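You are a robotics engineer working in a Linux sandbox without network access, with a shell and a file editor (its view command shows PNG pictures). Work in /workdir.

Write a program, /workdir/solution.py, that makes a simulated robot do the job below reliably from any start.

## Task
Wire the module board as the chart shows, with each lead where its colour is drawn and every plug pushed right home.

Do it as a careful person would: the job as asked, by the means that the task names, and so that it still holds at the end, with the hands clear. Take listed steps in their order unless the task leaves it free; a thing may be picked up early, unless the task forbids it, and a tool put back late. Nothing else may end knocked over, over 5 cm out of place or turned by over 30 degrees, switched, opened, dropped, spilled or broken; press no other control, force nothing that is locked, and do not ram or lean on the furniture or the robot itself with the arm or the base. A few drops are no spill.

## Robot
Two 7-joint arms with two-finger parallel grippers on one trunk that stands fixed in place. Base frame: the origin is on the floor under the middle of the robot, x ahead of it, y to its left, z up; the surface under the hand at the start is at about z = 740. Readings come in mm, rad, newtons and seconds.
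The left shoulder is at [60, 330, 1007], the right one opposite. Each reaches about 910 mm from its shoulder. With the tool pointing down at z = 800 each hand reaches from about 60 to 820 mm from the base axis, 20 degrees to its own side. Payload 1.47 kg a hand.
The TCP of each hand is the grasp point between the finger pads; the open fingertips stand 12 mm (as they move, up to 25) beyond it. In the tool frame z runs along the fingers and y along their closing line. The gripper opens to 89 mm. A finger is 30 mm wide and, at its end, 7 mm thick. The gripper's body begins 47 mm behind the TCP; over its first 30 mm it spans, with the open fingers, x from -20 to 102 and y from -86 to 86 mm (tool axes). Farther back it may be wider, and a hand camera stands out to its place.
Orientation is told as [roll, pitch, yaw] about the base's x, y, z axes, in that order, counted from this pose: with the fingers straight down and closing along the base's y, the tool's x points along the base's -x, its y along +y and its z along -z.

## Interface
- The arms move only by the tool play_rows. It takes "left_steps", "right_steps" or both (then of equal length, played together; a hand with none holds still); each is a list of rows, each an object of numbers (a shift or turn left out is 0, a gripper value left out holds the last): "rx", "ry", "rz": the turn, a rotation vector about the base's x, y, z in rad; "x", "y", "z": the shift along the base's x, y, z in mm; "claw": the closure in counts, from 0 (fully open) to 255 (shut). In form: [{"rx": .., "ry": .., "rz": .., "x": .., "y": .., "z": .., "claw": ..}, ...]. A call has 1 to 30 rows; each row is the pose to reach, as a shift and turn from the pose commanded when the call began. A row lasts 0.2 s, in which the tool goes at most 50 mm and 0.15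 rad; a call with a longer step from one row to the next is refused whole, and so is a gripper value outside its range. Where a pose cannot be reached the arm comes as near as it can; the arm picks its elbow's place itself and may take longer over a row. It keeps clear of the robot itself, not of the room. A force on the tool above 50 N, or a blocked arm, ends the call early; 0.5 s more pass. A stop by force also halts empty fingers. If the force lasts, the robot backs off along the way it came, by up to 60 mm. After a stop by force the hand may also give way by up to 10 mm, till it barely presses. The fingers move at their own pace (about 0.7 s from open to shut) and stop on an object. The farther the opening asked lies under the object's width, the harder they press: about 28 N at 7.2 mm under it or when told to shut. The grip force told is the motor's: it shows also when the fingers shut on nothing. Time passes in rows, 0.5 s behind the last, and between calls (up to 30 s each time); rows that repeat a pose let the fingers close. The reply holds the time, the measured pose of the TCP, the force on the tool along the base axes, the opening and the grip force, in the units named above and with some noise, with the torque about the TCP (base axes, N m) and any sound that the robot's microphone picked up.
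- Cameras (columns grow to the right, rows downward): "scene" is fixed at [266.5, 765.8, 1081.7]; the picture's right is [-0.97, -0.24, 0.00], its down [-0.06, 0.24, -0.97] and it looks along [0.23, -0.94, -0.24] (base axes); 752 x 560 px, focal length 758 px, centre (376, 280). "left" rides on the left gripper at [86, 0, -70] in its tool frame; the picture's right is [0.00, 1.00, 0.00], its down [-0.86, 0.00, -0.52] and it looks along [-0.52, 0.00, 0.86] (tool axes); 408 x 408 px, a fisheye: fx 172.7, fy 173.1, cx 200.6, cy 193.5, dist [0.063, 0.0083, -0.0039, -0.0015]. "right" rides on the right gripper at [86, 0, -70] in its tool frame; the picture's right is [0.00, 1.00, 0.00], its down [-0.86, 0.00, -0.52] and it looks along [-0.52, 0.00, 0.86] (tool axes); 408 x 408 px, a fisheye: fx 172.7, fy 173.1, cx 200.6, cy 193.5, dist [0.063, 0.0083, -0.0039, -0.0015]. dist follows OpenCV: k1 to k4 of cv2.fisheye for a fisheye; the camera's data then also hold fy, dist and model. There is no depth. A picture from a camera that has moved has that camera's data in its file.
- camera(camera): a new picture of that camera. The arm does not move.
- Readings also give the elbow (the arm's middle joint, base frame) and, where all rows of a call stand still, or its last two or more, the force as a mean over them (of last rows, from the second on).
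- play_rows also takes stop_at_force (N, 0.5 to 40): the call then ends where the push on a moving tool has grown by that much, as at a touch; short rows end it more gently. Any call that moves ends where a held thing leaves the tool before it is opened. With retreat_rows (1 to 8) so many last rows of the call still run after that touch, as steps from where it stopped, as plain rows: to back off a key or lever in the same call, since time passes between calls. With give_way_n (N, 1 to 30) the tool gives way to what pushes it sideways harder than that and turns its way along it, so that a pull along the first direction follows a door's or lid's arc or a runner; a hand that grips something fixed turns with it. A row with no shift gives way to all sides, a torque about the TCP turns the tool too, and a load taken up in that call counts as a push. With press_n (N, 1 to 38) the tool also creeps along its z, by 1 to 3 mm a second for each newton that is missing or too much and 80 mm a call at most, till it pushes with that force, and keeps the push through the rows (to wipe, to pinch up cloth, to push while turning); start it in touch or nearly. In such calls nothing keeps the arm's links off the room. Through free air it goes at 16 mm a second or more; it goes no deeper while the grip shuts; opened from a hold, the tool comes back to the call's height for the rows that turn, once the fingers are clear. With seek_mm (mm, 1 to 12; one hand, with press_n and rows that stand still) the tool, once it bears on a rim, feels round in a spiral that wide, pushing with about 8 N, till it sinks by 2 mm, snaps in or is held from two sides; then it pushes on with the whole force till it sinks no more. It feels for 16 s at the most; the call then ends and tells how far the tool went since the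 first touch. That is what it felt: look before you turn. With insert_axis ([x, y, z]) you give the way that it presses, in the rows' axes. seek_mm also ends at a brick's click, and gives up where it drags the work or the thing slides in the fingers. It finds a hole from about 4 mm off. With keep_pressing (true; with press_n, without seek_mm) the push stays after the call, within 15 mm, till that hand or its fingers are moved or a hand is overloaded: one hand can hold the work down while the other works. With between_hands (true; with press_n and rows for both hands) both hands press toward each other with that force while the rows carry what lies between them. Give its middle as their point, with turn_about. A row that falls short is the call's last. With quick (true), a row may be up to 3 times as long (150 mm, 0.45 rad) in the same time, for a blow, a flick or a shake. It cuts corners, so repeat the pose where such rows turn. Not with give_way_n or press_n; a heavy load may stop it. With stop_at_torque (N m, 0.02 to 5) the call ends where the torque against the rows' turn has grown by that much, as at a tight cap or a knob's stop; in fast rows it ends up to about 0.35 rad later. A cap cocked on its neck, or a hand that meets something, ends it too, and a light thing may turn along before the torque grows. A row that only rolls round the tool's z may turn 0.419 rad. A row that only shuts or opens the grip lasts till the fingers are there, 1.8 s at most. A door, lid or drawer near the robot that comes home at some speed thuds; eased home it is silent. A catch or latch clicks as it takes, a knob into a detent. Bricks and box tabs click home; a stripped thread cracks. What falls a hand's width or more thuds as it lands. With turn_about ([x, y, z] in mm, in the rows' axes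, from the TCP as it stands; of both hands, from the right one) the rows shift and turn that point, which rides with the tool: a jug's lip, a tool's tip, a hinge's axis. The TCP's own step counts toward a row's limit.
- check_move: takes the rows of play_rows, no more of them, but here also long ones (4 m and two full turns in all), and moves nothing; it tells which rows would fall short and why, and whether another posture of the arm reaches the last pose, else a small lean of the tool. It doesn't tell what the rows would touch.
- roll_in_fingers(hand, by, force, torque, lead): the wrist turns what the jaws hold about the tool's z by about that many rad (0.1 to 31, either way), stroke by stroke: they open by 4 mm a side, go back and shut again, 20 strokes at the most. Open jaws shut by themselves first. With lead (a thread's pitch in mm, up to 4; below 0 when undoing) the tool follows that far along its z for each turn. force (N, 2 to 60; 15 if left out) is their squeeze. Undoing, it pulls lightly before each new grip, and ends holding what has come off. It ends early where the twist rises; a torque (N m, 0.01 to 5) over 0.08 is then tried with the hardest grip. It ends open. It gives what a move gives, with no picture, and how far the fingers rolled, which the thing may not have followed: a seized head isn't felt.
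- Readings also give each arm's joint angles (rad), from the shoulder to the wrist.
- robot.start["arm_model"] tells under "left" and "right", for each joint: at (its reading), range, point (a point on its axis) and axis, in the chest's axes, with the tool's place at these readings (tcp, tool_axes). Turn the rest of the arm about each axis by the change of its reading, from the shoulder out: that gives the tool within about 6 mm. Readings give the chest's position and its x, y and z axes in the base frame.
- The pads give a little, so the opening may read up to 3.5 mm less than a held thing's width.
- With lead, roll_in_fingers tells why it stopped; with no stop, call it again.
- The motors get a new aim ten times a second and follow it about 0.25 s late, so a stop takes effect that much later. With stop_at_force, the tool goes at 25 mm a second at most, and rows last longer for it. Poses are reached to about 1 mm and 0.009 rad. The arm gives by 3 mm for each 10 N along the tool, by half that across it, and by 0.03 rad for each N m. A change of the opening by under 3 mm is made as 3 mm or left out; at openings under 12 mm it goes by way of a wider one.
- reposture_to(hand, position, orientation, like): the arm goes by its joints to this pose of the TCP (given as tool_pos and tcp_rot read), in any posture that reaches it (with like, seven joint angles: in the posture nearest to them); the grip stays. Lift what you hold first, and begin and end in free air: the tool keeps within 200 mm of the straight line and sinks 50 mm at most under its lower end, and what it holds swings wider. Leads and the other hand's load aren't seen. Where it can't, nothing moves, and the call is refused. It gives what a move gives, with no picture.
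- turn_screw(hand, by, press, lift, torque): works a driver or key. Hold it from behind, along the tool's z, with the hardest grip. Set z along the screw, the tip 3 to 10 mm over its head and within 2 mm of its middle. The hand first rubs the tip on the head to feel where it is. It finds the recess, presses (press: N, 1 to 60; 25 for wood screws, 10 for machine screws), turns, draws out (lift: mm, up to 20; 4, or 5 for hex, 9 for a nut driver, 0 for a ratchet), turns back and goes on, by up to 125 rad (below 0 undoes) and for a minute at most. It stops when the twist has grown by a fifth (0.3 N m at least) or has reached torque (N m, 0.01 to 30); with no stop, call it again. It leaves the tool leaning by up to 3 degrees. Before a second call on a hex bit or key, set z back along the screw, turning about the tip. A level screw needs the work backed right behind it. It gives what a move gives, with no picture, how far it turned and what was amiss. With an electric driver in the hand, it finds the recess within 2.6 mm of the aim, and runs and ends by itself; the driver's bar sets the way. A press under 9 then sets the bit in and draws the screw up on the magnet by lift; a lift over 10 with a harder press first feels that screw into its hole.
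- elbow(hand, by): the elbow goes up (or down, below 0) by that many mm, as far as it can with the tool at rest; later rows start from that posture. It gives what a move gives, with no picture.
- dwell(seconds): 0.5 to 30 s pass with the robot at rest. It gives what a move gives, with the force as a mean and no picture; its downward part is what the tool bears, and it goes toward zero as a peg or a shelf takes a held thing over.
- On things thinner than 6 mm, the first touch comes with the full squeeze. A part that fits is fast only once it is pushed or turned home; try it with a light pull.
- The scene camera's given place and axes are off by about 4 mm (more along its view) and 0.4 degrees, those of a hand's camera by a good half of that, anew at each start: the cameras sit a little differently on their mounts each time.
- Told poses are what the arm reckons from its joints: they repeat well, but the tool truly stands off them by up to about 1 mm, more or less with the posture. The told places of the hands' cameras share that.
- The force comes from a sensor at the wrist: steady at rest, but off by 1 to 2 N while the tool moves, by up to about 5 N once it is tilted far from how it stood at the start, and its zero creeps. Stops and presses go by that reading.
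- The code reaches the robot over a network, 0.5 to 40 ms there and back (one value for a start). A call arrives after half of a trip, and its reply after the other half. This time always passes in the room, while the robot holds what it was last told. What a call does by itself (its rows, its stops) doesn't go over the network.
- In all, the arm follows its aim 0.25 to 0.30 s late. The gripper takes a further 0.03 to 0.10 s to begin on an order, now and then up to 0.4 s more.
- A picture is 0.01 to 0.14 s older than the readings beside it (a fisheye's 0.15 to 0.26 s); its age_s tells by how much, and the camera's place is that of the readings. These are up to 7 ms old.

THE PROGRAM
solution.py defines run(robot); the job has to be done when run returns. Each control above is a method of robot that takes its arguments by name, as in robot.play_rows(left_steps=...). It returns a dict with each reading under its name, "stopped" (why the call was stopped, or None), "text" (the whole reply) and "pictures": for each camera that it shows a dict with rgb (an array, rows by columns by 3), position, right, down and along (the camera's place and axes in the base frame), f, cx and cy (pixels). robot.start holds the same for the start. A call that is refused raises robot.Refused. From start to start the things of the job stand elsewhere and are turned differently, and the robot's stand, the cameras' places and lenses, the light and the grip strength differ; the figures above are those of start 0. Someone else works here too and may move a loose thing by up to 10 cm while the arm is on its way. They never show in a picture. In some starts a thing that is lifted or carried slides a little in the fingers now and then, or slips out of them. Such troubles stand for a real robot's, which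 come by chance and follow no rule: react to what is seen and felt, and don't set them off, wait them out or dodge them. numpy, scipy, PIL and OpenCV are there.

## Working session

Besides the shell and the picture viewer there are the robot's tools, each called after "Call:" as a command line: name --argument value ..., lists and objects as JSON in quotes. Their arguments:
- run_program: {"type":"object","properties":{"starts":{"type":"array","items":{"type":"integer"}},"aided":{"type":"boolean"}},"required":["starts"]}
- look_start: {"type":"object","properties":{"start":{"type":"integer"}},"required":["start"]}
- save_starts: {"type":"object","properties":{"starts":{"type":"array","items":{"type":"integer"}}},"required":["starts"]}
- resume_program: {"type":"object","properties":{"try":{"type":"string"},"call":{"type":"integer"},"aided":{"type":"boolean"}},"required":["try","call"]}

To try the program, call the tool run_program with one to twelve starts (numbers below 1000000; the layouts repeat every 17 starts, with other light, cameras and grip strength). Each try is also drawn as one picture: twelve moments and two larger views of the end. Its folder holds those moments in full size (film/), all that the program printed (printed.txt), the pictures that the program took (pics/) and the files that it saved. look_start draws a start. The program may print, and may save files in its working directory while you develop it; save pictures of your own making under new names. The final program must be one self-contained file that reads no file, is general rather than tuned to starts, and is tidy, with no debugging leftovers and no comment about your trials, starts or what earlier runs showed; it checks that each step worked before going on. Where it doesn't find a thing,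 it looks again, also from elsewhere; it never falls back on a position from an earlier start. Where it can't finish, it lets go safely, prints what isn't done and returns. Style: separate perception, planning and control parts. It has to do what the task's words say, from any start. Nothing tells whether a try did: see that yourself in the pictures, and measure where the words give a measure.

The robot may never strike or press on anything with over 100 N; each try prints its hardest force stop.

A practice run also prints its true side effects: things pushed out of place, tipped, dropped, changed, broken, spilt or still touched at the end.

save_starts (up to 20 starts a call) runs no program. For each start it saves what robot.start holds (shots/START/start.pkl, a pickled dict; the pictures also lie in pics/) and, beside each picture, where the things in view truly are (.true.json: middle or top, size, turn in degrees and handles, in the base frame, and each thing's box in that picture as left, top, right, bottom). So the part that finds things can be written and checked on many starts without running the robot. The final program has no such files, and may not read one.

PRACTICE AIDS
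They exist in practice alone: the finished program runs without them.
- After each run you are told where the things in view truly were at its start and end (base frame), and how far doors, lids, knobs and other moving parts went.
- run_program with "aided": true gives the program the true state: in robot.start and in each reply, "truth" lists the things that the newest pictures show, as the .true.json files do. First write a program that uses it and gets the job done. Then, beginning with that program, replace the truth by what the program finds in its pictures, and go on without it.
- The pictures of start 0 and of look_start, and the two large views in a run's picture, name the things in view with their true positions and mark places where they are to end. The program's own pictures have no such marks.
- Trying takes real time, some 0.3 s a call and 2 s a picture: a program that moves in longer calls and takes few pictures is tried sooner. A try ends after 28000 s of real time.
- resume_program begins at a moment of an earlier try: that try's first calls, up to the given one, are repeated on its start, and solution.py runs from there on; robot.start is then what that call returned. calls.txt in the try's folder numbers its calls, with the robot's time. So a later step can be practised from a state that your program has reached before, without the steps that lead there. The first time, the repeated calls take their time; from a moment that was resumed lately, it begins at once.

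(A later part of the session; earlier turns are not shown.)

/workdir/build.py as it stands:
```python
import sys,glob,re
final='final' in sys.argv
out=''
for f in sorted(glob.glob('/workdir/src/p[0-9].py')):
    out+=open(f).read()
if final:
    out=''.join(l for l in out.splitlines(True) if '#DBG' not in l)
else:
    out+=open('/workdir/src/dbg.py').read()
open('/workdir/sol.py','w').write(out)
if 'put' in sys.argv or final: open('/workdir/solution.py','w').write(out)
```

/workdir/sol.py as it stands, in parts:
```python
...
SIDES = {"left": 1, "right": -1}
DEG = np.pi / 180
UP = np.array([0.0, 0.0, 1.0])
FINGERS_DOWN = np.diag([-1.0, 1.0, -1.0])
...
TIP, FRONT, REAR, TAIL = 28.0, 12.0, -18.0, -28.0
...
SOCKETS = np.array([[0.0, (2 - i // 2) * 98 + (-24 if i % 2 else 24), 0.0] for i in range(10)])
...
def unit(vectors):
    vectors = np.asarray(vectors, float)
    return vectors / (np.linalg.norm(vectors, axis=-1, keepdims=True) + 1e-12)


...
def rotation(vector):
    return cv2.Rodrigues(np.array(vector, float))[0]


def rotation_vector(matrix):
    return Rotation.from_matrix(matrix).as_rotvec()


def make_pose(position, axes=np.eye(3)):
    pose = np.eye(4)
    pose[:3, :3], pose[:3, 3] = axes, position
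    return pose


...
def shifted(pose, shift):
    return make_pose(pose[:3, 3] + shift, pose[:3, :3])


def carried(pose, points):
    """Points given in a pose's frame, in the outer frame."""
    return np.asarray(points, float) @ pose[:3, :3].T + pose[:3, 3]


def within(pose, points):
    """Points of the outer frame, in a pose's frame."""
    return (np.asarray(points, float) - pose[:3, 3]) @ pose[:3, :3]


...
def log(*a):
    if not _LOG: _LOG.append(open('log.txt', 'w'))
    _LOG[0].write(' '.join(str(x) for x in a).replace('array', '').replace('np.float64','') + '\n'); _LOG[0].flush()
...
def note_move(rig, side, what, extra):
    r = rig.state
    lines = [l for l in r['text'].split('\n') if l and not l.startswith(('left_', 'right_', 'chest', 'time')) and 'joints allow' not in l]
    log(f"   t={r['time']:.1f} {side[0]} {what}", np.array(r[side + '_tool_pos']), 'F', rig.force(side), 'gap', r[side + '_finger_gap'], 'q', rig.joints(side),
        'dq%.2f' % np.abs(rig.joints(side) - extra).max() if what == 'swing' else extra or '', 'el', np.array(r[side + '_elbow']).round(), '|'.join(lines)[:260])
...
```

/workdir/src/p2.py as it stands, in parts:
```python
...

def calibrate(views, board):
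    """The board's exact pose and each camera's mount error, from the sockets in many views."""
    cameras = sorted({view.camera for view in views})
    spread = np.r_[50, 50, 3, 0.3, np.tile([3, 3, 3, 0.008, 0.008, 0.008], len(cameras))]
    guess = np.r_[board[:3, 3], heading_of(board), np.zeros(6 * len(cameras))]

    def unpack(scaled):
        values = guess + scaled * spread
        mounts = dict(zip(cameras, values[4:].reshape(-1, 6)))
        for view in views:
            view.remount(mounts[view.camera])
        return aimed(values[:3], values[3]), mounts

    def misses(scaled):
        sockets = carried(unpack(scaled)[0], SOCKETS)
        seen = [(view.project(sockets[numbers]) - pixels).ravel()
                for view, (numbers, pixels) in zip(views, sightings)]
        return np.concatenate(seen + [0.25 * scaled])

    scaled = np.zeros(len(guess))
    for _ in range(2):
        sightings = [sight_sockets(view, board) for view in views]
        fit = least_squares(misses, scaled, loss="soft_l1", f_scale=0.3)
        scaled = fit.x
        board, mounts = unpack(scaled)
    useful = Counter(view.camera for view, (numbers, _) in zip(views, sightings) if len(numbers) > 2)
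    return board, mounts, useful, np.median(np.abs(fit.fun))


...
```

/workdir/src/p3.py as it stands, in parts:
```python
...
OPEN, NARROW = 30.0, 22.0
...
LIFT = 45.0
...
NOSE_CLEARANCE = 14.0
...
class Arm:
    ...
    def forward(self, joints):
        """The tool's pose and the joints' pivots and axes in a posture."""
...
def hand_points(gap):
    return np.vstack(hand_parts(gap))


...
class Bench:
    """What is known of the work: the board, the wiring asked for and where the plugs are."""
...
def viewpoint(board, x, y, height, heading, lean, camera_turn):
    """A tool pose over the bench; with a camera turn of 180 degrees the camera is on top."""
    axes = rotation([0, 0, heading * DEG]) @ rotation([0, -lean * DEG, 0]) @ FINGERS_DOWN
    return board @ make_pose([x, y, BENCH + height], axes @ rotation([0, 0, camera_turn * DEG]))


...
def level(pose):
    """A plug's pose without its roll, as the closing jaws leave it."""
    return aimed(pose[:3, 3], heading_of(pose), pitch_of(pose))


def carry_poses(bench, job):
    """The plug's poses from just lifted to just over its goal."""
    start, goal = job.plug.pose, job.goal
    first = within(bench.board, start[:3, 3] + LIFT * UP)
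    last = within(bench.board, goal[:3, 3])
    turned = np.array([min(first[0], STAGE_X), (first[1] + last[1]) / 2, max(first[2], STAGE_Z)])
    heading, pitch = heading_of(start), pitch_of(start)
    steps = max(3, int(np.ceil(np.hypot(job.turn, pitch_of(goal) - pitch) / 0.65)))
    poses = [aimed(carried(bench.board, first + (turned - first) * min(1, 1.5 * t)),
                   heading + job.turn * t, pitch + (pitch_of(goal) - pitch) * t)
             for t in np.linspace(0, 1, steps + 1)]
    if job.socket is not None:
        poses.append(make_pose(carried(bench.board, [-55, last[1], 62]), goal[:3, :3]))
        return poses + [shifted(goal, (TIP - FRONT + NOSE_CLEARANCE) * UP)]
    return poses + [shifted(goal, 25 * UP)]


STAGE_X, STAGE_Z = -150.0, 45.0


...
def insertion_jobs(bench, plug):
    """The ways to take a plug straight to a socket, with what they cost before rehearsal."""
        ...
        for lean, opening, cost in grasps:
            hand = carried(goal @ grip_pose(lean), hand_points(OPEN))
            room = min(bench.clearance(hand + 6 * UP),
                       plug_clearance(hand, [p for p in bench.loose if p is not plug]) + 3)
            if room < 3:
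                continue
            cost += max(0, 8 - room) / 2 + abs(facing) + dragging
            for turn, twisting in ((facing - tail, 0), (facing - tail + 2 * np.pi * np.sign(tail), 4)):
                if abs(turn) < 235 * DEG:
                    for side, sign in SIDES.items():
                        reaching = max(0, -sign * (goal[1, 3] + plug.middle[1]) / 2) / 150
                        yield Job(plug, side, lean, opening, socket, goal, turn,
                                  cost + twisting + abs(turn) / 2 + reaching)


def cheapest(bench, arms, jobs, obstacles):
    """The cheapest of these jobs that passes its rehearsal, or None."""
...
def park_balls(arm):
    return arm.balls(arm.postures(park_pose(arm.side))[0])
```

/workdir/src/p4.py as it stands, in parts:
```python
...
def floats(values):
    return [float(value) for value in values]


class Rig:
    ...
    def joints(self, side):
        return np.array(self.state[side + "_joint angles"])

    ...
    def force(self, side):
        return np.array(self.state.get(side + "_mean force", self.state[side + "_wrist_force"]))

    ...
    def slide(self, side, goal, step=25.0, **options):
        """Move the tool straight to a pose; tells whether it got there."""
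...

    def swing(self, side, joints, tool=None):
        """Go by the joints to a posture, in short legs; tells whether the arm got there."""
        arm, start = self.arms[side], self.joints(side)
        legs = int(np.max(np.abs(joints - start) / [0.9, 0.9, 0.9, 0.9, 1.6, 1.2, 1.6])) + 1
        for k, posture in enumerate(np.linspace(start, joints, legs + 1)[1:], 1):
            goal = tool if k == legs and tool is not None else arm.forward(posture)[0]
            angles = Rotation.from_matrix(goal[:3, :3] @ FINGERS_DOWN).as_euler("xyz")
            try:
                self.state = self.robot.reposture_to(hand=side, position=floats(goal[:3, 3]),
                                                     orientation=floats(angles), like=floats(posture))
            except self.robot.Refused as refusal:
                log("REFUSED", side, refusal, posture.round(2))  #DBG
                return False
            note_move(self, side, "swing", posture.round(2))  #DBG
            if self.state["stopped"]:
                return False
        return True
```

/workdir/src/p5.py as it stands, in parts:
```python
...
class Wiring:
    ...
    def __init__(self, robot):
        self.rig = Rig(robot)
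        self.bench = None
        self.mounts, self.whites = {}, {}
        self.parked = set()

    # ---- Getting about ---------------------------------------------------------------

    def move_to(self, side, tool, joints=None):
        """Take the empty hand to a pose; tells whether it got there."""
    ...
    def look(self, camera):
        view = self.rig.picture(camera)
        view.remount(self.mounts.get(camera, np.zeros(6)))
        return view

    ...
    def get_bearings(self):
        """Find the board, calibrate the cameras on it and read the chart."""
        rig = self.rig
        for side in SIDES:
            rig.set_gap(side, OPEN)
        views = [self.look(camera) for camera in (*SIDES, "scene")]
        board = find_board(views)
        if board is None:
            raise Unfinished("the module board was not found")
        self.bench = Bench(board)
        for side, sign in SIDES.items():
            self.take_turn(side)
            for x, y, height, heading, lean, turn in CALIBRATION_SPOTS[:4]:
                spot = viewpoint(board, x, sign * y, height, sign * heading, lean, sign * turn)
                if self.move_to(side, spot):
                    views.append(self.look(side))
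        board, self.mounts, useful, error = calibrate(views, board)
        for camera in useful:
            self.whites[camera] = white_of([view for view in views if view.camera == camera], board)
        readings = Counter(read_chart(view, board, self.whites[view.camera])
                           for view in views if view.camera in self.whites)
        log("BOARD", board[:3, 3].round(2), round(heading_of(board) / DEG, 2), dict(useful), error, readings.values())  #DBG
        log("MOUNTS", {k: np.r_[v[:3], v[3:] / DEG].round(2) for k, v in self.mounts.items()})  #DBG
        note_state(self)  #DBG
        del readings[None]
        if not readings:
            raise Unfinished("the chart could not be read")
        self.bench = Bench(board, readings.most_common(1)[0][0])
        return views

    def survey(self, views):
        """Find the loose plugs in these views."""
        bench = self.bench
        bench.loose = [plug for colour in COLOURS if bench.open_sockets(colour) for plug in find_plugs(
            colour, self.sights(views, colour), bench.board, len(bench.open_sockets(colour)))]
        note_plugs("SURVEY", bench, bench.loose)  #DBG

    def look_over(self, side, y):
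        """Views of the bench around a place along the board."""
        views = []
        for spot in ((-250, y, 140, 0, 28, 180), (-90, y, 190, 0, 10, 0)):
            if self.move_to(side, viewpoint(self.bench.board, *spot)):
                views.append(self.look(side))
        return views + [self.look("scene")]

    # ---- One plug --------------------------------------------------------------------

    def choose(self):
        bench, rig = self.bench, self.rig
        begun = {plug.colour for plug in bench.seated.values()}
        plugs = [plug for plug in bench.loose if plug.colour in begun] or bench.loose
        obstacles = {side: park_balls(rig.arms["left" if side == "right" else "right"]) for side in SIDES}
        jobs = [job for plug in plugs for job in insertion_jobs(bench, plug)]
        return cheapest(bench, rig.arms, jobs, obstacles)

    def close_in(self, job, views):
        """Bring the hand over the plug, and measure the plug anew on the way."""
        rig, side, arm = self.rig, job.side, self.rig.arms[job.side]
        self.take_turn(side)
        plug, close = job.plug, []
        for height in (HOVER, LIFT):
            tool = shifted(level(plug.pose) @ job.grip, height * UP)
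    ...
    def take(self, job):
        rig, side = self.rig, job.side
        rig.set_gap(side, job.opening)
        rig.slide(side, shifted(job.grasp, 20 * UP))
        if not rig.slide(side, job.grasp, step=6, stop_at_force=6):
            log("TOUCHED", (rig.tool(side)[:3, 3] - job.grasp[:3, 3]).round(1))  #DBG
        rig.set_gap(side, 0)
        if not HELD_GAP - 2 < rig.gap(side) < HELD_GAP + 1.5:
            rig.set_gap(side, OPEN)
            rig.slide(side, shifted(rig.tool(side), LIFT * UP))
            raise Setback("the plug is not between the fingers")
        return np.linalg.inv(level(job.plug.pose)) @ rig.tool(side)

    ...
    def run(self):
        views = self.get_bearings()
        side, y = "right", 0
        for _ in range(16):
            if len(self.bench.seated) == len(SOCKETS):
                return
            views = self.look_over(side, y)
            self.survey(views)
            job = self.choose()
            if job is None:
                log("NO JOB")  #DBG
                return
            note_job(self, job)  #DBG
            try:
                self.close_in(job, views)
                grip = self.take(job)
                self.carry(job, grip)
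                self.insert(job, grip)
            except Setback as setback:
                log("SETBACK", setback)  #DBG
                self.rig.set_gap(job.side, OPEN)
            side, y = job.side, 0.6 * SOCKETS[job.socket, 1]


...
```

```bash
cd /workdir && python3 - <<'EOF'
s=open('src/p3.py').read()
a=s.index('def carry_poses'); b=s.index('STAGE_X, STAGE_Z =')
s=s[:a]+'''def carry_poses(bench, job):
    """The plug's poses from just lifted to just over its goal."""
    start, goal = level(job.plug.pose), job.goal
    first = within(bench.board, start[:3, 3] + LIFT * UP)
    last = within(bench.board, goal[:3, 3])
    turned = np.array([min(first[0], STAGE_X), (first[1] + last[1]) / 2, max(first[2], STAGE_Z)])
    turn = rotation_vector(goal[:3, :3] @ start[:3, :3].T)
    if abs(job.turn) > np.pi:
        turn -= 2 * np.pi * unit(turn)
    steps = max(3, int(np.ceil(np.linalg.norm(turn) / 0.75)))
    poses = [make_pose(carried(bench.board, first + (turned - first) * min(1, 1.5 * t)),
                       rotation(turn * t) @ start[:3, :3]) for t in np.linspace(0, 1, steps + 1)]
    if job.socket is not None:
        poses.append(make_pose(carried(bench.board, [-55, last[1], 62]), goal[:3, :3]))
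        return poses + [shifted(goal, (TIP - FRONT + NOSE_CLEARANCE) * UP)]
    return poses + [shifted(goal, 25 * UP)]


'''+s[b:]
s=s.replace("if abs(turn) < 235 * DEG:","if abs(turn) < 235 * DEG and abs(abs(turn) - np.pi) > 0.01:")
open('src/p3.py','w').write(s)

s=open('src/p4.py').read()
a=s.index('    def swing(')
s=s[:a]+'''    def swing(self, side, joints, tool=None, splits=3):
        """Go by the joints to a posture, in legs the robot accepts; tells whether it got there."""
        arm, start = self.arms[side], self.joints(side)
        tool = arm.forward(joints)[0] if tool is None else tool
        if np.all(np.abs(joints - start) < [0.9, 0.9, 0.9, 0.9, 1.7, 1.2, 2.6]):
            angles = Rotation.from_matrix(tool[:3, :3] @ FINGERS_DOWN).as_euler("xyz")
            try:
                self.state = self.robot.reposture_to(hand=side, position=floats(tool[:3, 3]),
                                                     orientation=floats(angles), like=floats(joints))
                note_move(self, side, "swing", joints.round(2))  #DBG
                return not self.state["stopped"]
            except self.robot.Refused:
                log("REFUSED", side, joints.round(2))  #DBG
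                splits -= 1
                if splits < 0:
                    return False
        return (self.swing(side, (start + joints) / 2, None, splits)
                and self.swing(side, joints, tool, splits))
'''
open('src/p4.py','w').write(s)

s=open('src/p2.py').read()
s=s.replace('''def calibrate(views, board):
    """The board's exact pose and each camera's mount error, from the sockets in many views."""''','''def calibrate(views, board, height_spread):
    """The board's exact pose and each camera's mount error, from the sockets in many views."""''')
s=s.replace("np.r_[50, 50, 3, 0.3,","np.r_[50, 50, height_spread, 0.3,")
open('src/p2.py','w').write(s)

s=open('src/p5.py').read()
s=s.replace('''                    views.append(self.look(side))
        board, self.mounts, useful, error = calibrate(views, board)
''','''                    views.append(self.look(side))
            board = calibrate(views, board, 3)[0]
            self.bench = Bench(board)
            heights.append(self.feel_height(side))
        board[2, 3] = np.mean(heights)
        board, self.mounts, useful, error = calibrate(views, board, 0.15)
''')
s=s.replace('''        self.bench = Bench(board)
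        for side, sign in SIDES.items():''','''        self.bench, heights = Bench(board), []
        for side, sign in SIDES.items():''')
s=s.replace('''    def survey(self, views):''','''    def feel_height(self, side):
        """The height of the sockets' rims, felt with the fingertips."""
        rig, board = self.rig, self.bench.board
        y = SIDES[side] * SOCKETS[2:4, 1].mean()
        spot = viewpoint(board, 0, y, 0, -20 * SIDES[side] * 0, 30, 180)
        tips = carried(spot, hand_points(OPEN))
        lowest = tips[np.argmin(tips[:, 2])]
        spot = shifted(spot, carried(board, [0, y, 0]) - [lowest[0], spot[1, 3], lowest[2]])
        self.move_to(side, shifted(spot, 50 * UP))
        rig.slide(side, shifted(spot, 8 * UP))
        rig.slide(side, shifted(spot, -8 * UP), step=2, stop_at_force=3)
        height = carried(rig.tool(side), hand_points(OPEN))[:, 2].min() + rig.force(side)[2] * 0.25
        log("FELT", side, round(height, 2))  #DBG
        rig.slide(side, shifted(spot, 50 * UP))
        return height

    def survey(self, views):''')
a=s.index('    def look_over('); b=s.index('    # ---- One plug')
s=s[:a]+'''    def look_over(self, side, y, wide=False):
        """Views of the bench around a place along the board."""
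        views = []
        for spot in ((-245, y, 135, 0, 28, 180), (-90, y, 190, 0, 10, 0))[:1 + wide]:
            if self.move_to(side, viewpoint(self.bench.board, *spot)):
                views.append(self.look(side))
        return views + [self.look("scene")]

'''+s[b:]
s=s.replace('''        plugs = [plug for plug in bench.loose if plug.colour in begun] or bench.loose
        obstacles = {side: park_balls(rig.arms["left" if side == "right" else "right"]) for side in SIDES}
        jobs = [job for plug in plugs for job in insertion_jobs(bench, plug)]
        return cheapest(bench, rig.arms, jobs, obstacles)
''','''        obstacles = {side: park_balls(rig.arms["left" if side == "right" else "right"]) for side in SIDES}
        for second in (True, False):
            jobs = [job for plug in bench.loose if (plug.colour in begun) == second
                    and self.failures[plug.colour] < 2 for job in insertion_jobs(bench, plug)]
            job = cheapest(bench, rig.arms, jobs, obstacles)
            if job is not None:
                return job
            if second and any(p.colour in begun for p in bench.loose): log("NO SECOND", len(jobs))  #DBG
        return None
''')
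s=s.replace("        self.parked = set()\n","        self.parked = set()\n        self.failures = Counter()\n")
s=s.replace("HELD_GAP + 1.5:","HELD_GAP * 2 ** 0.5 + 1:")
s=s.replace('''            self.survey(views)
            job = self.choose()
''','''            self.survey(views)
            if len(self.bench.loose) + len(self.bench.seated) < len(SOCKETS):
                views = self.look_over(side, y, True)
                self.survey(views)
            job = self.choose()
''')
s=s.replace('''                log("SETBACK", setback)  #DBG
''','''                log("SETBACK", setback)  #DBG
                self.failures[job.plug.colour] += 1
''')
open('src/p5.py','w').write(s)
EOF
python3 build.py put
```

```text
(no output)
```

Call:
run_program --starts '[0,3,7]' --aided true

```text
start 0: the program ran to its end; ended at 501 s after 399 calls; force stops 1, the hardest at 50 N; side effects: none; picture: runs/013_start0/film.png
truly, at the start (base frame, mm): red lead middle [431.0, 213.0, 743.0]; red plug middle [535.0, 213.0, 747.0], turned -103.0 degrees; red plug middle [524.0, 168.0, 747.0], turned -103.0 degrees; yellow lead middle [456.0, -147.0, 743.0]; yellow plug middle [559.0, -138.0, 747.0], turned -98.0 degrees; yellow plug middle [553.0, -184.0, 747.0], turned -98.0 degrees; green lead middle [430.0, -316.0, 743.0]; green plug middle [500.0, -241.0, 747.0], turned -56.0 degrees; green plug middle [526.0, -279.0, 747.0], turned -56.0 degrees; black lead middle [425.0, 76.0, 743.0]; black plug middle [521.0, 112.0, 747.0], turned -83.0 degrees; black plug middle [527.0, 66.0, 747.0], turned -83.0 degrees; blue lead middle [463.0, -2.0, 743.0]; blue plug middle [565.0, 8.0, 747.0], turned -97.0 degrees; blue plug middle [559.0, -37.0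, 747.0], turned -97.0 degrees
truly, at the end (base frame, mm): red lead middle [647.0, 133.0, 876.0]; red plug middle [652.0, 72.0, 793.0], turned 110.0 degrees; red plug middle [652.0, 170.0, 788.0], turned 91.0 degrees; yellow lead middle [658.0, 50.0, 868.0]; yellow plug middle [652.0, 122.0, 788.0], turned 147.0 degrees; yellow plug middle [652.0, -26.0, 788.0], turned 105.0 degrees; green lead middle [689.0, -152.0, 865.0]; green plug middle [652.0, -222.0, 788.0], turned 90.0 degrees; green plug middle [652.0, -74.0, 788.0], turned 1.0 degrees; black lead middle [676.0, -220.0, 870.0]; black plug middle [652.0, -172.0, 788.0], turned 90.0 degrees; black plug middle [652.0, -270.0, 788.0], turned 79.0 degrees; blue lead middle [726.0, -3.0, 818.0]; blue plug middle [683.0, -116.0, 784.0], turned 147.0 degrees; blue plug middle [652.0, 24.0, 788.0], turned 89.0 degrees; spacer pillar middle [447.0, 475.0, 762.0], turned -90.0 degrees

start 3: the program ran to its end; ended at 616 s after 476 calls; force stops 0; side effects: none; picture: runs/013_start3/film.png
truly, at the start (base frame, mm): red lead middle [361.0, 349.0, 743.0]; red plug middle [463.0, 334.0, 747.0], turned -111.0 degrees; red plug middle [447.0, 291.0, 747.0], turned -111.0 degrees; yellow lead middle [354.0, -18.0, 743.0]; yellow plug middle [445.0, 30.0, 747.0], turned -75.0 degrees; yellow plug middle [457.0, -14.0, 747.0], turned -75.0 degrees; green lead middle [407.0, -161.0, 743.0]; green plug middle [498.0, -112.0, 747.0], turned -74.0 degrees; green plug middle [510.0, -156.0, 747.0], turned -74.0 degrees; black lead middle [414.0, 268.0, 743.0]; black plug middle [514.0, 239.0, 747.0], turned -122.0 degrees; black plug middle [490.0, 200.0, 747.0], turned -122.0 degrees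; blue lead middle [381.0, 140.0, 743.0]; blue plug middle [484.0, 144.0, 747.0], turned -101.0 degrees; blue plug middle [475.0, 99.0, 747.0], turned -101.0 degrees; thumb nut middle [487.0, 625.0, 747.0], turned -90.0 degrees
truly, at the end (base frame, mm): red lead middle [585.0, 291.0, 823.0]; red plug middle [602.0, 222.0, 788.0], turned 92.0 degrees; red plug middle [602.0, 320.0, 788.0], turned 104.0 degrees; yellow lead middle [633.0, 199.0, 826.0]; yellow plug middle [602.0, 272.0, 791.0], turned 108.0 degrees; yellow plug middle [602.0, 124.0, 788.0], turned 90.0 degrees; green lead middle [638.0, -127.0, 835.0]; green plug middle [602.0, -72.0, 788.0], turned 90.0 degrees; green plug middle [574.0, -157.0, 757.0], turned 24.0 degrees; black lead middle [575.0, -49.0, 826.0]; black plug middle [601.0, -120.0, 788.0], turned 163.0 degrees; black plug middle [602.0, -22.0, 788.0], turned 106.0 degrees; blue lead middle [580.0, 306.0, 773.0]; blue plug middle [543.0, 412.0, 748.0], turned -147.0 degrees; blue plug middle [480.0, 319.0, 750.0], turned -116.0 degrees; wiring chart middle [836.0, 192.0, 873.0], turned -91.0 degrees

start 7: the program ran to its end; ended at 434 s after 339 calls; force stops 0; side effects: none; picture: runs/013_start7/film.png
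truly, at the start (base frame, mm): red lead middle [518.0, 297.0, 743.0]; red plug middle [620.0, 312.0, 747.0], turned -95.0 degrees; red plug middle [617.0, 266.0, 747.0], turned -95.0 degrees; yellow lead middle [460.0, -5.0, 743.0]; yellow plug middle [562.0, 10.0, 747.0], turned -95.0 degrees; yellow plug middle [559.0, -36.0, 747.0], turned -95.0 degrees; green lead middle [512.0, -167.0, 743.0]; green plug middle [598.0, -111.0, 747.0], turned -70.0 degrees; green plug middle [614.0, -154.0, 747.0], turned -70.0 degrees; black lead middle [471.0, 234.0, 743.0]; black plug middle [573.0, 226.0, 747.0], turned -108.0 degrees; black plug middle [559.0, 182.0, 747.0], turned -108.0 degrees; blue lead middle [482.0, 127.0, 743.0]; blue plug middle [584.0, 115.0, 747.0], turned -110.0 degrees; blue plug middle [568.0, 72.0, 747.0], turned -110.0 degrees
truly, at the end (base frame, mm): red lead middle [734.0, 369.0, 797.0]; red plug middle [646.0, 326.0, 748.0], turned -152.0 degrees; red plug middle [702.0, 320.0, 788.0], turned 106.0 degrees; yellow lead middle [712.0, 197.0, 870.0]; yellow plug middle [702.0, 272.0, 794.0], turned 172.0 degrees; yellow plug middle [702.0, 124.0, 788.0], turned 89.0 degrees; green lead middle [739.0, -2.0, 865.0]; green plug middle [702.0, -72.0, 788.0], turned 89.0 degrees; green plug middle [702.0, 76.0, 788.0], turned 0.0 degrees; black lead middle [725.0, -71.0, 872.0]; black plug middle [702.0, -22.0, 788.0], turned 92.0 degrees; black plug middle [702.0, -120.0, 788.0], turned 0.0 degrees; blue lead middle [750.0, 110.0, 844.0]; blue plug middle [702.0, 26.0, 788.0], turned 180.0 degrees; blue plug middle [702.0, 174.0, 788.0], turned 90.0 degrees
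```

```bash
cd /workdir; cat > sm.sh <<'EOF'
#!/bin/bash
for d in "$@"; do echo "== $d"; grep -E "^(JOB|SETBACK|END|NO|REFUSED|FELT|BOARD|HOLD|ENTER|PRESSED|TOUCHED|Trace|[A-Za-z]*Error)|leant|stopped in" $d/log.txt | grep -v "stop_at_force" | cut -c1-170; done
EOF
chmod +x sm.sh; ./sm.sh runs/013*
```

```text
== runs/013_start0
FELT left 775.29
FELT right 776.29
BOARD [650.88 -49.8  776.98] 0.26 {'left': 5, 'right': 5, 'scene': 1} 0.09777928177247475 dict_values([8, 3])
JOB t=70 real=44 blue [-93.  14. -29.] h-7 right lean30 open 30.0 -> 3 face0 turn-173 cost3.1
HOLD true-expected [ 0.5 -0.5 -1.7] tilt 1 others [(([-60.,  49., -20.]), 59)]
ENTER 11.0
   t=103.8 r rows7 [627.1  24.  804.9] F [-1.27 -1.41  9.23] gap 14.0 q [ 0.67  0.67  0.01  1.84 -2.01  0.66  2.48] {'press_n': 22, 'insert_axis': [0, 0, -1], 'seek_mm': 
PRESSED True [ 0.7 -0.1  0.4]
JOB t=109 real=82 blue [-53.  53. -23.] h174 left lean14 open 30.0 -> 6 face0 turn7 cost4.0
SETBACK the plug is not between the fingers
JOB t=134 real=101 blue [-54.  48. -24.] h178 left lean14 open 30.0 -> 6 face0 turn3 cost2.4
HOLD true-expected [ 4.1 -2.6 -0.8] tilt 4 others [(([ 1., 74., 11.]), 1)]
ENTER 15.7
PRESSED False [10.5  1.9 11.4]
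   t=177.9 l rows2 [ 634.6 -122.1  795.6] F [-4.02  5.57 22.21] gap 20.0 q [ 0.89  0.94 -0.03  1.55 -2.04  0.96  2.57]  el [ 230.  124. 1137.] stops so far: 1, the hardes
NO SECOND 0
JOB t=182 real=157 red [-129.  218.  -29.] h-13 left lean30 open 30.0 -> 0 face0 turn-167 cost3.4
HOLD true-expected [ 1.8 -0.2 -2.1] tilt 1 others [(([-57., 238., -27.]), 78)]
ENTER 14.9
   t=216.2 l rows7 [624.7 169.6 803.3] F [-1.09  1.79  9.34] gap 14.0 q [ 0.56  0.8  -0.07  2.27  0.53 -1.04  0.01] {'press_n': 22, 'insert_axis': [0, 0, -1], 'seek_mm': 
PRESSED True [-1.  -0.5 -1.2]
JOB t=223 real=196 blue [ -5. -39.  38.] h-86 right lean30 open 30.0 -> 6 face0 turn-94 cost1.1
SETBACK the plug is not where it was
JOB t=239 real=208 red [-50. 245. -24.] h-179 left lean22 open 30.0 -> 2 face15 turn14 cost3.4
HOLD true-expected [ 3.4  1.6 -0.1] tilt 2 others [(([  2., 220.,  11.]), 1)]
ENTER 9.7
PRESSED False [ 0.  -1.3  1.8]
NO SECOND 0
JOB t=278 real=249 yellow [-100. -133.  -29.] h-8 right lean30 open 30.0 -> 4 face15 turn-157 cost3.9
HOLD true-expected [ 0.2  0.  -2. ] tilt 1 others [(([-72., -73., -23.]), 67)]
ENTER 11.2
   t=310.5 r rows7 [628.1 -32.3 804.9] F [-1.11 -0.95  9.71] gap 14.0 q [ 0.66  0.8  -0.03  2.11  0.43 -0.85 -0.09] {'press_n': 22, 'insert_axis': [0, 0, -1], 'seek_mm': 
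PRESSED True [ 0.6 -0.1  0.4]
JOB t=317 real=284 yellow [-72. -71. -21.] h-149 right lean30 open 30.0 -> 1 face-30 turn-61 cost3.7
HOLD true-expected [ 0.3 -1.  -1.9] tilt 3 others [(([ 1., 24., 11.]), 1)]
ENTER 16.7
   t=345.7 r rows7 [629.5 136.3 803.5] F [-0.54 -1.1   8.93] gap 14.4 q [ 1.    1.22 -0.1   0.9  -1.12  1.24  2.04] {'press_n': 22, 'insert_axis': [0, 0, -1], 'seek_mm': 
PRESSED True [ 0.4  2.1 -1. ]
NO SECOND 0
JOB t=352 real=327 green [-151. -191.  -29.] h34 right lean30 open 30.0 -> 8 face0 turn146 cost4.6
HOLD true-expected [ 0.1  0.1 -0.5] tilt 0 others [(([ -84., -179.,  -25.]), 73)]
ENTER 10.9
PRESSED True [-0.2 -0.1 -1.2]
JOB t=394 real=366 green [ -84. -178.  -23.] h-148 right lean22 open 30.0 -> 5 face0 turn-31 cost1.7
REFUSED right [ 0.74  0.2  -0.03  2.72  0.77 -0.61 -0.32]
HOLD true-expected [ 2.3 -0.3 -1.1] tilt 3 others [(([   0., -172.,   11.]), 0)]
ENTER 11.4
   t=422.9 r rows7 [625.2 -74.  800.4] F [-1.22 -0.45  9.72] gap 14.0 q [ 0.78  0.98 -0.07  2.    0.79 -1.1  -0.08] {'press_n': 22, 'insert_axis': [0, 0, -1], 'seek_mm': 
PRESSED True [-2.  -0.1 -1.9]
NO SECOND 0
JOB t=428 real=405 black [-131.  162.  -29.] h8 right lean30 open 30.0 -> 7 face0 turn173 cost5.1
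HOLD true-expected [ 0.5  0.1 -1.4] tilt 1 others [(([-96.,  24., -23.]), 69)]
ENTER 14.3
   t=457.9 r rows7 [ 625.6 -171.8  809.8] F [-2.3  -0.77  9.99] gap 14.0 q [ 0.52  0.75 -0.04  2.29  0.5  -1.01 -0.02] {'press_n': 22, 'insert_axis': [0, 0, -1], 'seek_mm
PRESSED True [-0.1  0.1 -2.2]
JOB t=467 real=444 black [-97.  15. -24.] h131 right lean14 open 30.0 -> 9 face-15 turn34 cost3.8
HOLD true-expected [ 2.6 -0.4  0.5] tilt 5 others [(([   1., -122.,   11.]), 1)]
ENTER 12.4
   t=494.4 r rows7 [ 626.4 -263.8  795.2] F [-1.58 -0.79 10.76] gap 14.4 q [-0.16  0.66  0.46  2.36 -2.64  1.41  2.81] {'press_n': 22, 'insert_axis': [0, 0, -1], 'seek_mm
PRESSED True [-3.4  0.2 -4.4]
NO SECOND 0
NO JOB
END real=479
== runs/013_start3
FELT left 776.31
FELT right 776.52
BOARD [603.01 100.34 774.91] 0.03 {'left': 5, 'right': 5, 'scene': 1} 0.08476348807825218 dict_values([9, 2])
JOB t=65 real=42 green [-105. -213.  -29.] h16 right lean30 open 30.0 -> 8 face0 turn164 cost3.4
HOLD true-expected [-0.4  0.6  1.2] tilt 0 others [(([ -29., -257.,  -18.]), 60)]
ENTER 14.2
   t=99.2 r rows7 [577.5 -72.5 801.2] F [-3.21 -0.35  9.7 ] gap 14.0 q [ 0.84  0.8  -0.05  2.2   0.85 -0.98 -0.09] {'press_n': 22, 'insert_axis': [0, 0, -1], 'seek_mm': 6
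PRESSED True [-1.4 -0.8 -1.2]
NO SECOND 0
JOB t=105 real=78 blue [-128.   -1.  -29.] h-10 left lean30 open 30.0 -> 3 face0 turn-170 cost3.6
HOLD true-expected [-1.1  0.1  0.6] tilt 0 others [(([-80.,  44., -20.]), 66)]
ENTER 10.1
PRESSED False [-0.2 -0.5  2.4]
NO SECOND 0
JOB t=150 real=125 blue [-80.  49. -19.] h-169 left lean30 open 30.0 -> 3 face15 turn4 cost1.1
HOLD true-expected [-6.3 -1.2 -0.1] tilt 28 others [(([ 0., 74., 16.]), 3)]
ENTER 26.8
   t=178.8 l rows7 [570.6 159.8 816.6] F [-5.07 -0.85  9.96] gap 14.0 q [ 0.46  0.35  0.06  2.34 -2.12  0.82  2.71] {'press_n': 22, 'insert_axis': [0, 0, -1], 'seek_mm': 
PRESSED False [-8.  -8.9 12.3]
JOB t=187 real=168 green [ -34. -258.  -22.] h-107 right lean30 open 30.0 -> 5 face0 turn-73 cost1.0
TOUCHED [-0.3  0.2 16.8]
SETBACK the plug is not between the fingers
JOB t=212 real=188 green [ -33. -256.  -18.] h-131 right lean30 open 30.0 -> 5 face0 turn-49 cost0.7
TOUCHED [-0.   0.1 16.6]
SETBACK the plug is not between the fingers
NO SECOND 0
JOB t=235 real=204 blue [ 1. 74. 17.] h123 left lean30 open 30.0 -> 3 face0 turn57 cost2.0
SETBACK the plug is not where it was
NO SECOND 0
JOB t=256 real=220 blue [ 1. 74. 17.] h140 left lean30 open 30.0 -> 3 face0 turn40 cost1.7
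TOUCHED [-1.3  0.3  9.7]
HOLD true-expected [ 1.7 -0.  -4.4] tilt 43 others [(([-72.,  96., -26.]), 79)]
ENTER 15.0
   t=306.8 l rows7 [580.3 175.7 801.2] F [-0.96 -0.34  9.29] gap 14.0 q [ 0.61  0.75 -0.04  2.39  0.64 -1.09  0.02] {'press_n': 22, 'insert_axis': [0, 0, -1], 'seek_mm': 
PRESSED False [ 1.3  1.2 -1.7]
NO SECOND 0
JOB t=315 real=295 blue [-262.   18.   39.] h139 right lean30 open 30.0 -> 3 face-15 turn26 cost2.8
SETBACK the plug is not where it was
NO WAY right [513. 145. 929.] 1
NO SECOND 0
JOB t=335 real=323 red [-156.  191.  -29.] h-21 left lean30 open 30.0 -> 0 face15 turn-144 cost4.1
REFUSED left [ 0.45 -0.01 -0.03  2.61  2.   -0.26  0.56]
HOLD true-expected [-0.8 -0.7 -8. ] tilt 2 others [(([-72., 241., -21.]), 69)]
ENTER 23.0
   t=374.7 l rows7 [579.4 313.7 810.2] F [-1.47 -0.37 10.69] gap 14.0 q [ 0.31  0.69 -0.03  2.51  0.53 -1.14  0.04] {'press_n': 22, 'insert_axis': [0, 0, -1], 'seek_mm': 
PRESSED True [-0.2 -0.4  7.8]
JOB t=382 real=390 red [-66. 243. -23.] h-162 left lean30 open 30.0 -> 2 face0 turn-18 cost1.0
REFUSED left [ 0.5  -0.11 -0.05  2.96  0.82 -0.4  -0.3 ]
HOLD true-expected [-1.6  0.4 -1.5] tilt 3 others [(([ -1., 220.,  13.]), 0)]
ENTER 18.7
   t=415.4 l rows7 [578.7 221.3 802.7] F [-1.84  0.58 10.16] gap 14.0 q [ 0.42  0.74 -0.03  2.49  0.39 -1.19  0.06] {'press_n': 22, 'insert_axis': [0, 0, -1], 'seek_mm': 
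PRESSED True [-0.1 -1.   0.3]
NO SECOND 0
JOB t=423 real=442 yellow [-145. -114.  -29.] h15 left lean30 open 30.0 -> 4 face0 turn-195 cost4.2
HOLD true-expected [-1.9 -0.4 -1. ] tilt 0 others [(([-99., -58., -22.]), 69)]
ENTER 8.3
PRESSED True [ 0.8 -0.6  1.2]
JOB t=459 real=481 yellow [-97. -53. -23.] h-170 left lean30 open 30.0 -> 1 face15 turn5 cost1.3
HOLD true-expected [-1.3 -0.2 -1.6] tilt 2 others [(([-1., 24., 13.]), 0)]
ENTER 9.2
PRESSED False [ 2.9 -0.2  0.9]
NO SECOND 0
JOB t=496 real=526 black [-116.   99.  -29.] h-29 left lean30 open 30.0 -> 7 face15 turn-136 cost5.9
HOLD true-expected [-0.8 -0.1 -2.5] tilt 0 others [(([-67., 111., -28.]), 90)]
ENTER 17.7
   t=535.2 l rows7 [579.  -28.8 804.5] F [-1.22 -0.47  9.43] gap 14.0 q [ 1.04  1.11 -0.04  1.35  1.71 -1.   -0.78] {'press_n': 22, 'insert_axis': [0, 0, -1], 'seek_mm': 
PRESSED True [-0.7 -0.9  2.1]
JOB t=549 real=580 yellow [ -6. 165.  28.] h55 left lean30 open 30.0 -> 1 face15 turn140 cost2.2
SETBACK the plug is not between the fingers
JOB t=570 real=607 black [-66. 111. -29.] h103 right lean30 open 30.0 -> 9 face-15 turn62 cost3.7
HOLD true-expected [-1.5  0.5  0.2] tilt 1 others [(([  -1., -122.,   13.]), 1)]
ENTER 16.2
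   t=600.5 r rows7 [ 578.9 -112.9  802.2] F [-2.45 -1.46 10.52] gap 14.0 q [ 0.64  0.48  0.    2.2  -1.93  0.89  2.65] {'press_n': 22, 'insert_axis': [0, 0, -1], 'seek_mm
PRESSED True [-0.9  0.5 -0.2]
NO SECOND 0
NO JOB
END real=649
== runs/013_start7
FELT left 776.01
FELT right 777.2
BOARD [702.83 100.27 776.13] 0.0 {'left': 5, 'right': 5, 'scene': 1} 0.0927844284392409 dict_values([9, 2])
JOB t=67 real=41 red [-86. 166. -29.] h-4 left lean30 open 30.0 -> 0 face15 turn-161 cost3.2
HOLD true-expected [ 0.3 -0.  -0.1] tilt 1 others [(([-59., 222., -24.]), 73)]
ENTER 14.1
   t=101.7 l rows7 [676.9 313.8 806.9] F [-3.38  0.79  8.34] gap 14.0 q [ 0.28  0.8  -0.05  2.17  0.55 -0.94 -0.06] {'press_n': 22, 'insert_axis': [0, 0, -1], 'seek_mm': 
PRESSED True [-0.8 -0.  -3. ]
NO SECOND 0
JOB t=111 real=80 blue [-134.  -28.  -29.] h-20 left lean30 open 30.0 -> 3 face0 turn-160 cost3.4
HOLD true-expected [-0.5 -0.5  0.4] tilt 2 others [(([-88.,  -4., -24.]), 72)]
ENTER 10.1
PRESSED True [ 0.4 -0.1 -2. ]
   t=146.5 l rows3 [622.4 174.7 810.5] F [-0.2  0.5  0.2] gap 30.5 q [ 0.49  0.7  -0.02  2.31  0.52 -0.93 -0.07]  el [ 262.  223. 1198.] stopped in row 3 (left hand): the
JOB t=151 real=119 blue [-86.  -3. -24.] h-147 left lean30 open 30.0 -> 6 face0 turn-33 cost0.6
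HOLD true-expected [ 0.2  0.1 -1.1] tilt 3 others [(([-1., 74., 12.]), 0)]
ENTER 11.6
   t=179.0 l rows7 [677.3  25.8 802. ] F [-3.02  1.69  9.17] gap 14.0 q [ 0.54  0.71  0.03  1.79 -2.21  0.66  2.57] {'press_n': 22, 'insert_axis': [0, 0, -1], 'seek_mm': 
PRESSED True [-1.4 -0.5 -1.6]
NO SECOND 0
JOB t=185 real=158 green [-105. -211.  -29.] h20 right lean30 open 30.0 -> 8 face0 turn160 cost3.5
HOLD true-expected [-0.3  0.  -0.9] tilt 1 others [(([ -57., -215.,  -21.]), 66)]
ENTER 15.2
   t=219.3 r rows7 [676.7 -71.5 807.2] F [-3.11 -1.82  9.22] gap 14.0 q [ 0.74  0.92 -0.09  1.85  0.89 -0.8  -0.27] {'press_n': 22, 'insert_axis': [0, 0, -1], 'seek_mm': 
PRESSED True [-0.5  0.4 -2.2]
JOB t=228 real=203 green [ -76. -211.  -25.] h-120 left lean30 open 30.0 -> 5 face0 turn-60 cost1.0
HOLD true-expected [-0.9  0.  -0.8] tilt 4 others [(([  -1., -172.,   12.]), 0)]
ENTER 11.9
   t=266.5 l rows7 [676.7  75.9 802.2] F [-2.63  0.67 11.07] gap 14.0 q [ 0.43  0.65  0.06  1.9  -2.38  0.68  2.68] {'press_n': 22, 'insert_axis': [0, 0, -1], 'seek_mm': 
PRESSED True [-2.  -0.4 -1.4]
NO SECOND 0
JOB t=273 real=246 yellow [-144. -136.  -29.] h-5 left lean30 open 30.0 -> 4 face0 turn-175 cost4.0
HOLD true-expected [ 1.9 -0.1 -1.5] tilt 11 others [(([-102.,  -71.,  -20.]), 63)]
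ENTER 16.2
   t=314.4 l rows7 [673.6 125.7 799.4] F [-0.93  0.36  8.91] gap 14.0 q [ 0.54  0.91 -0.03  2.03  0.51 -0.99 -0.08] {'press_n': 22, 'insert_axis': [0, 0, -1], 'seek_mm': 
PRESSED True [-5.1  1.4 -4.2]
JOB t=321 real=293 yellow [-97. -46. -21.] h-152 left lean30 open 30.0 -> 1 face15 turn-13 cost1.0
HOLD true-expected [-1.3 -0.1 -0.7] tilt 1 others [(([-1., 24., 12.]), 1)]
ENTER 10.7
PRESSED False [3.2 1.1 3.6]
NO SECOND 24
JOB t=355 real=328 black [-130.  126.  -29.] h-18 left lean30 open 30.0 -> 7 face0 turn198 cost5.6
HOLD true-expected [-0.1 -0.7 -0.3] tilt 1 others [(([-107.,   12.,  -25.]), 75)]
ENTER 16.2
   t=392.9 l rows7 [677.1 -22.3 803.2] F [-3.24  0.82  7.76] gap 14.0 q [ 0.85  1.1  -0.04  1.41  1.31 -0.74 -0.7 ] {'press_n': 22, 'insert_axis': [0, 0, -1], 'seek_mm': 
PRESSED True [-1.6 -0.6 -0.4]
JOB t=399 real=375 black [-102.   -1.  -27.] h153 left lean30 open 30.0 -> 9 face0 turn27 cost0.7
HOLD true-expected [-0.7  0.4  1.6] tilt 1 others [(([  -1., -122.,   12.]), 1)]
ENTER 10.0
PRESSED True [ 0.4 -0.8 -2.3]
NO SECOND 0
NO JOB
END real=414
```

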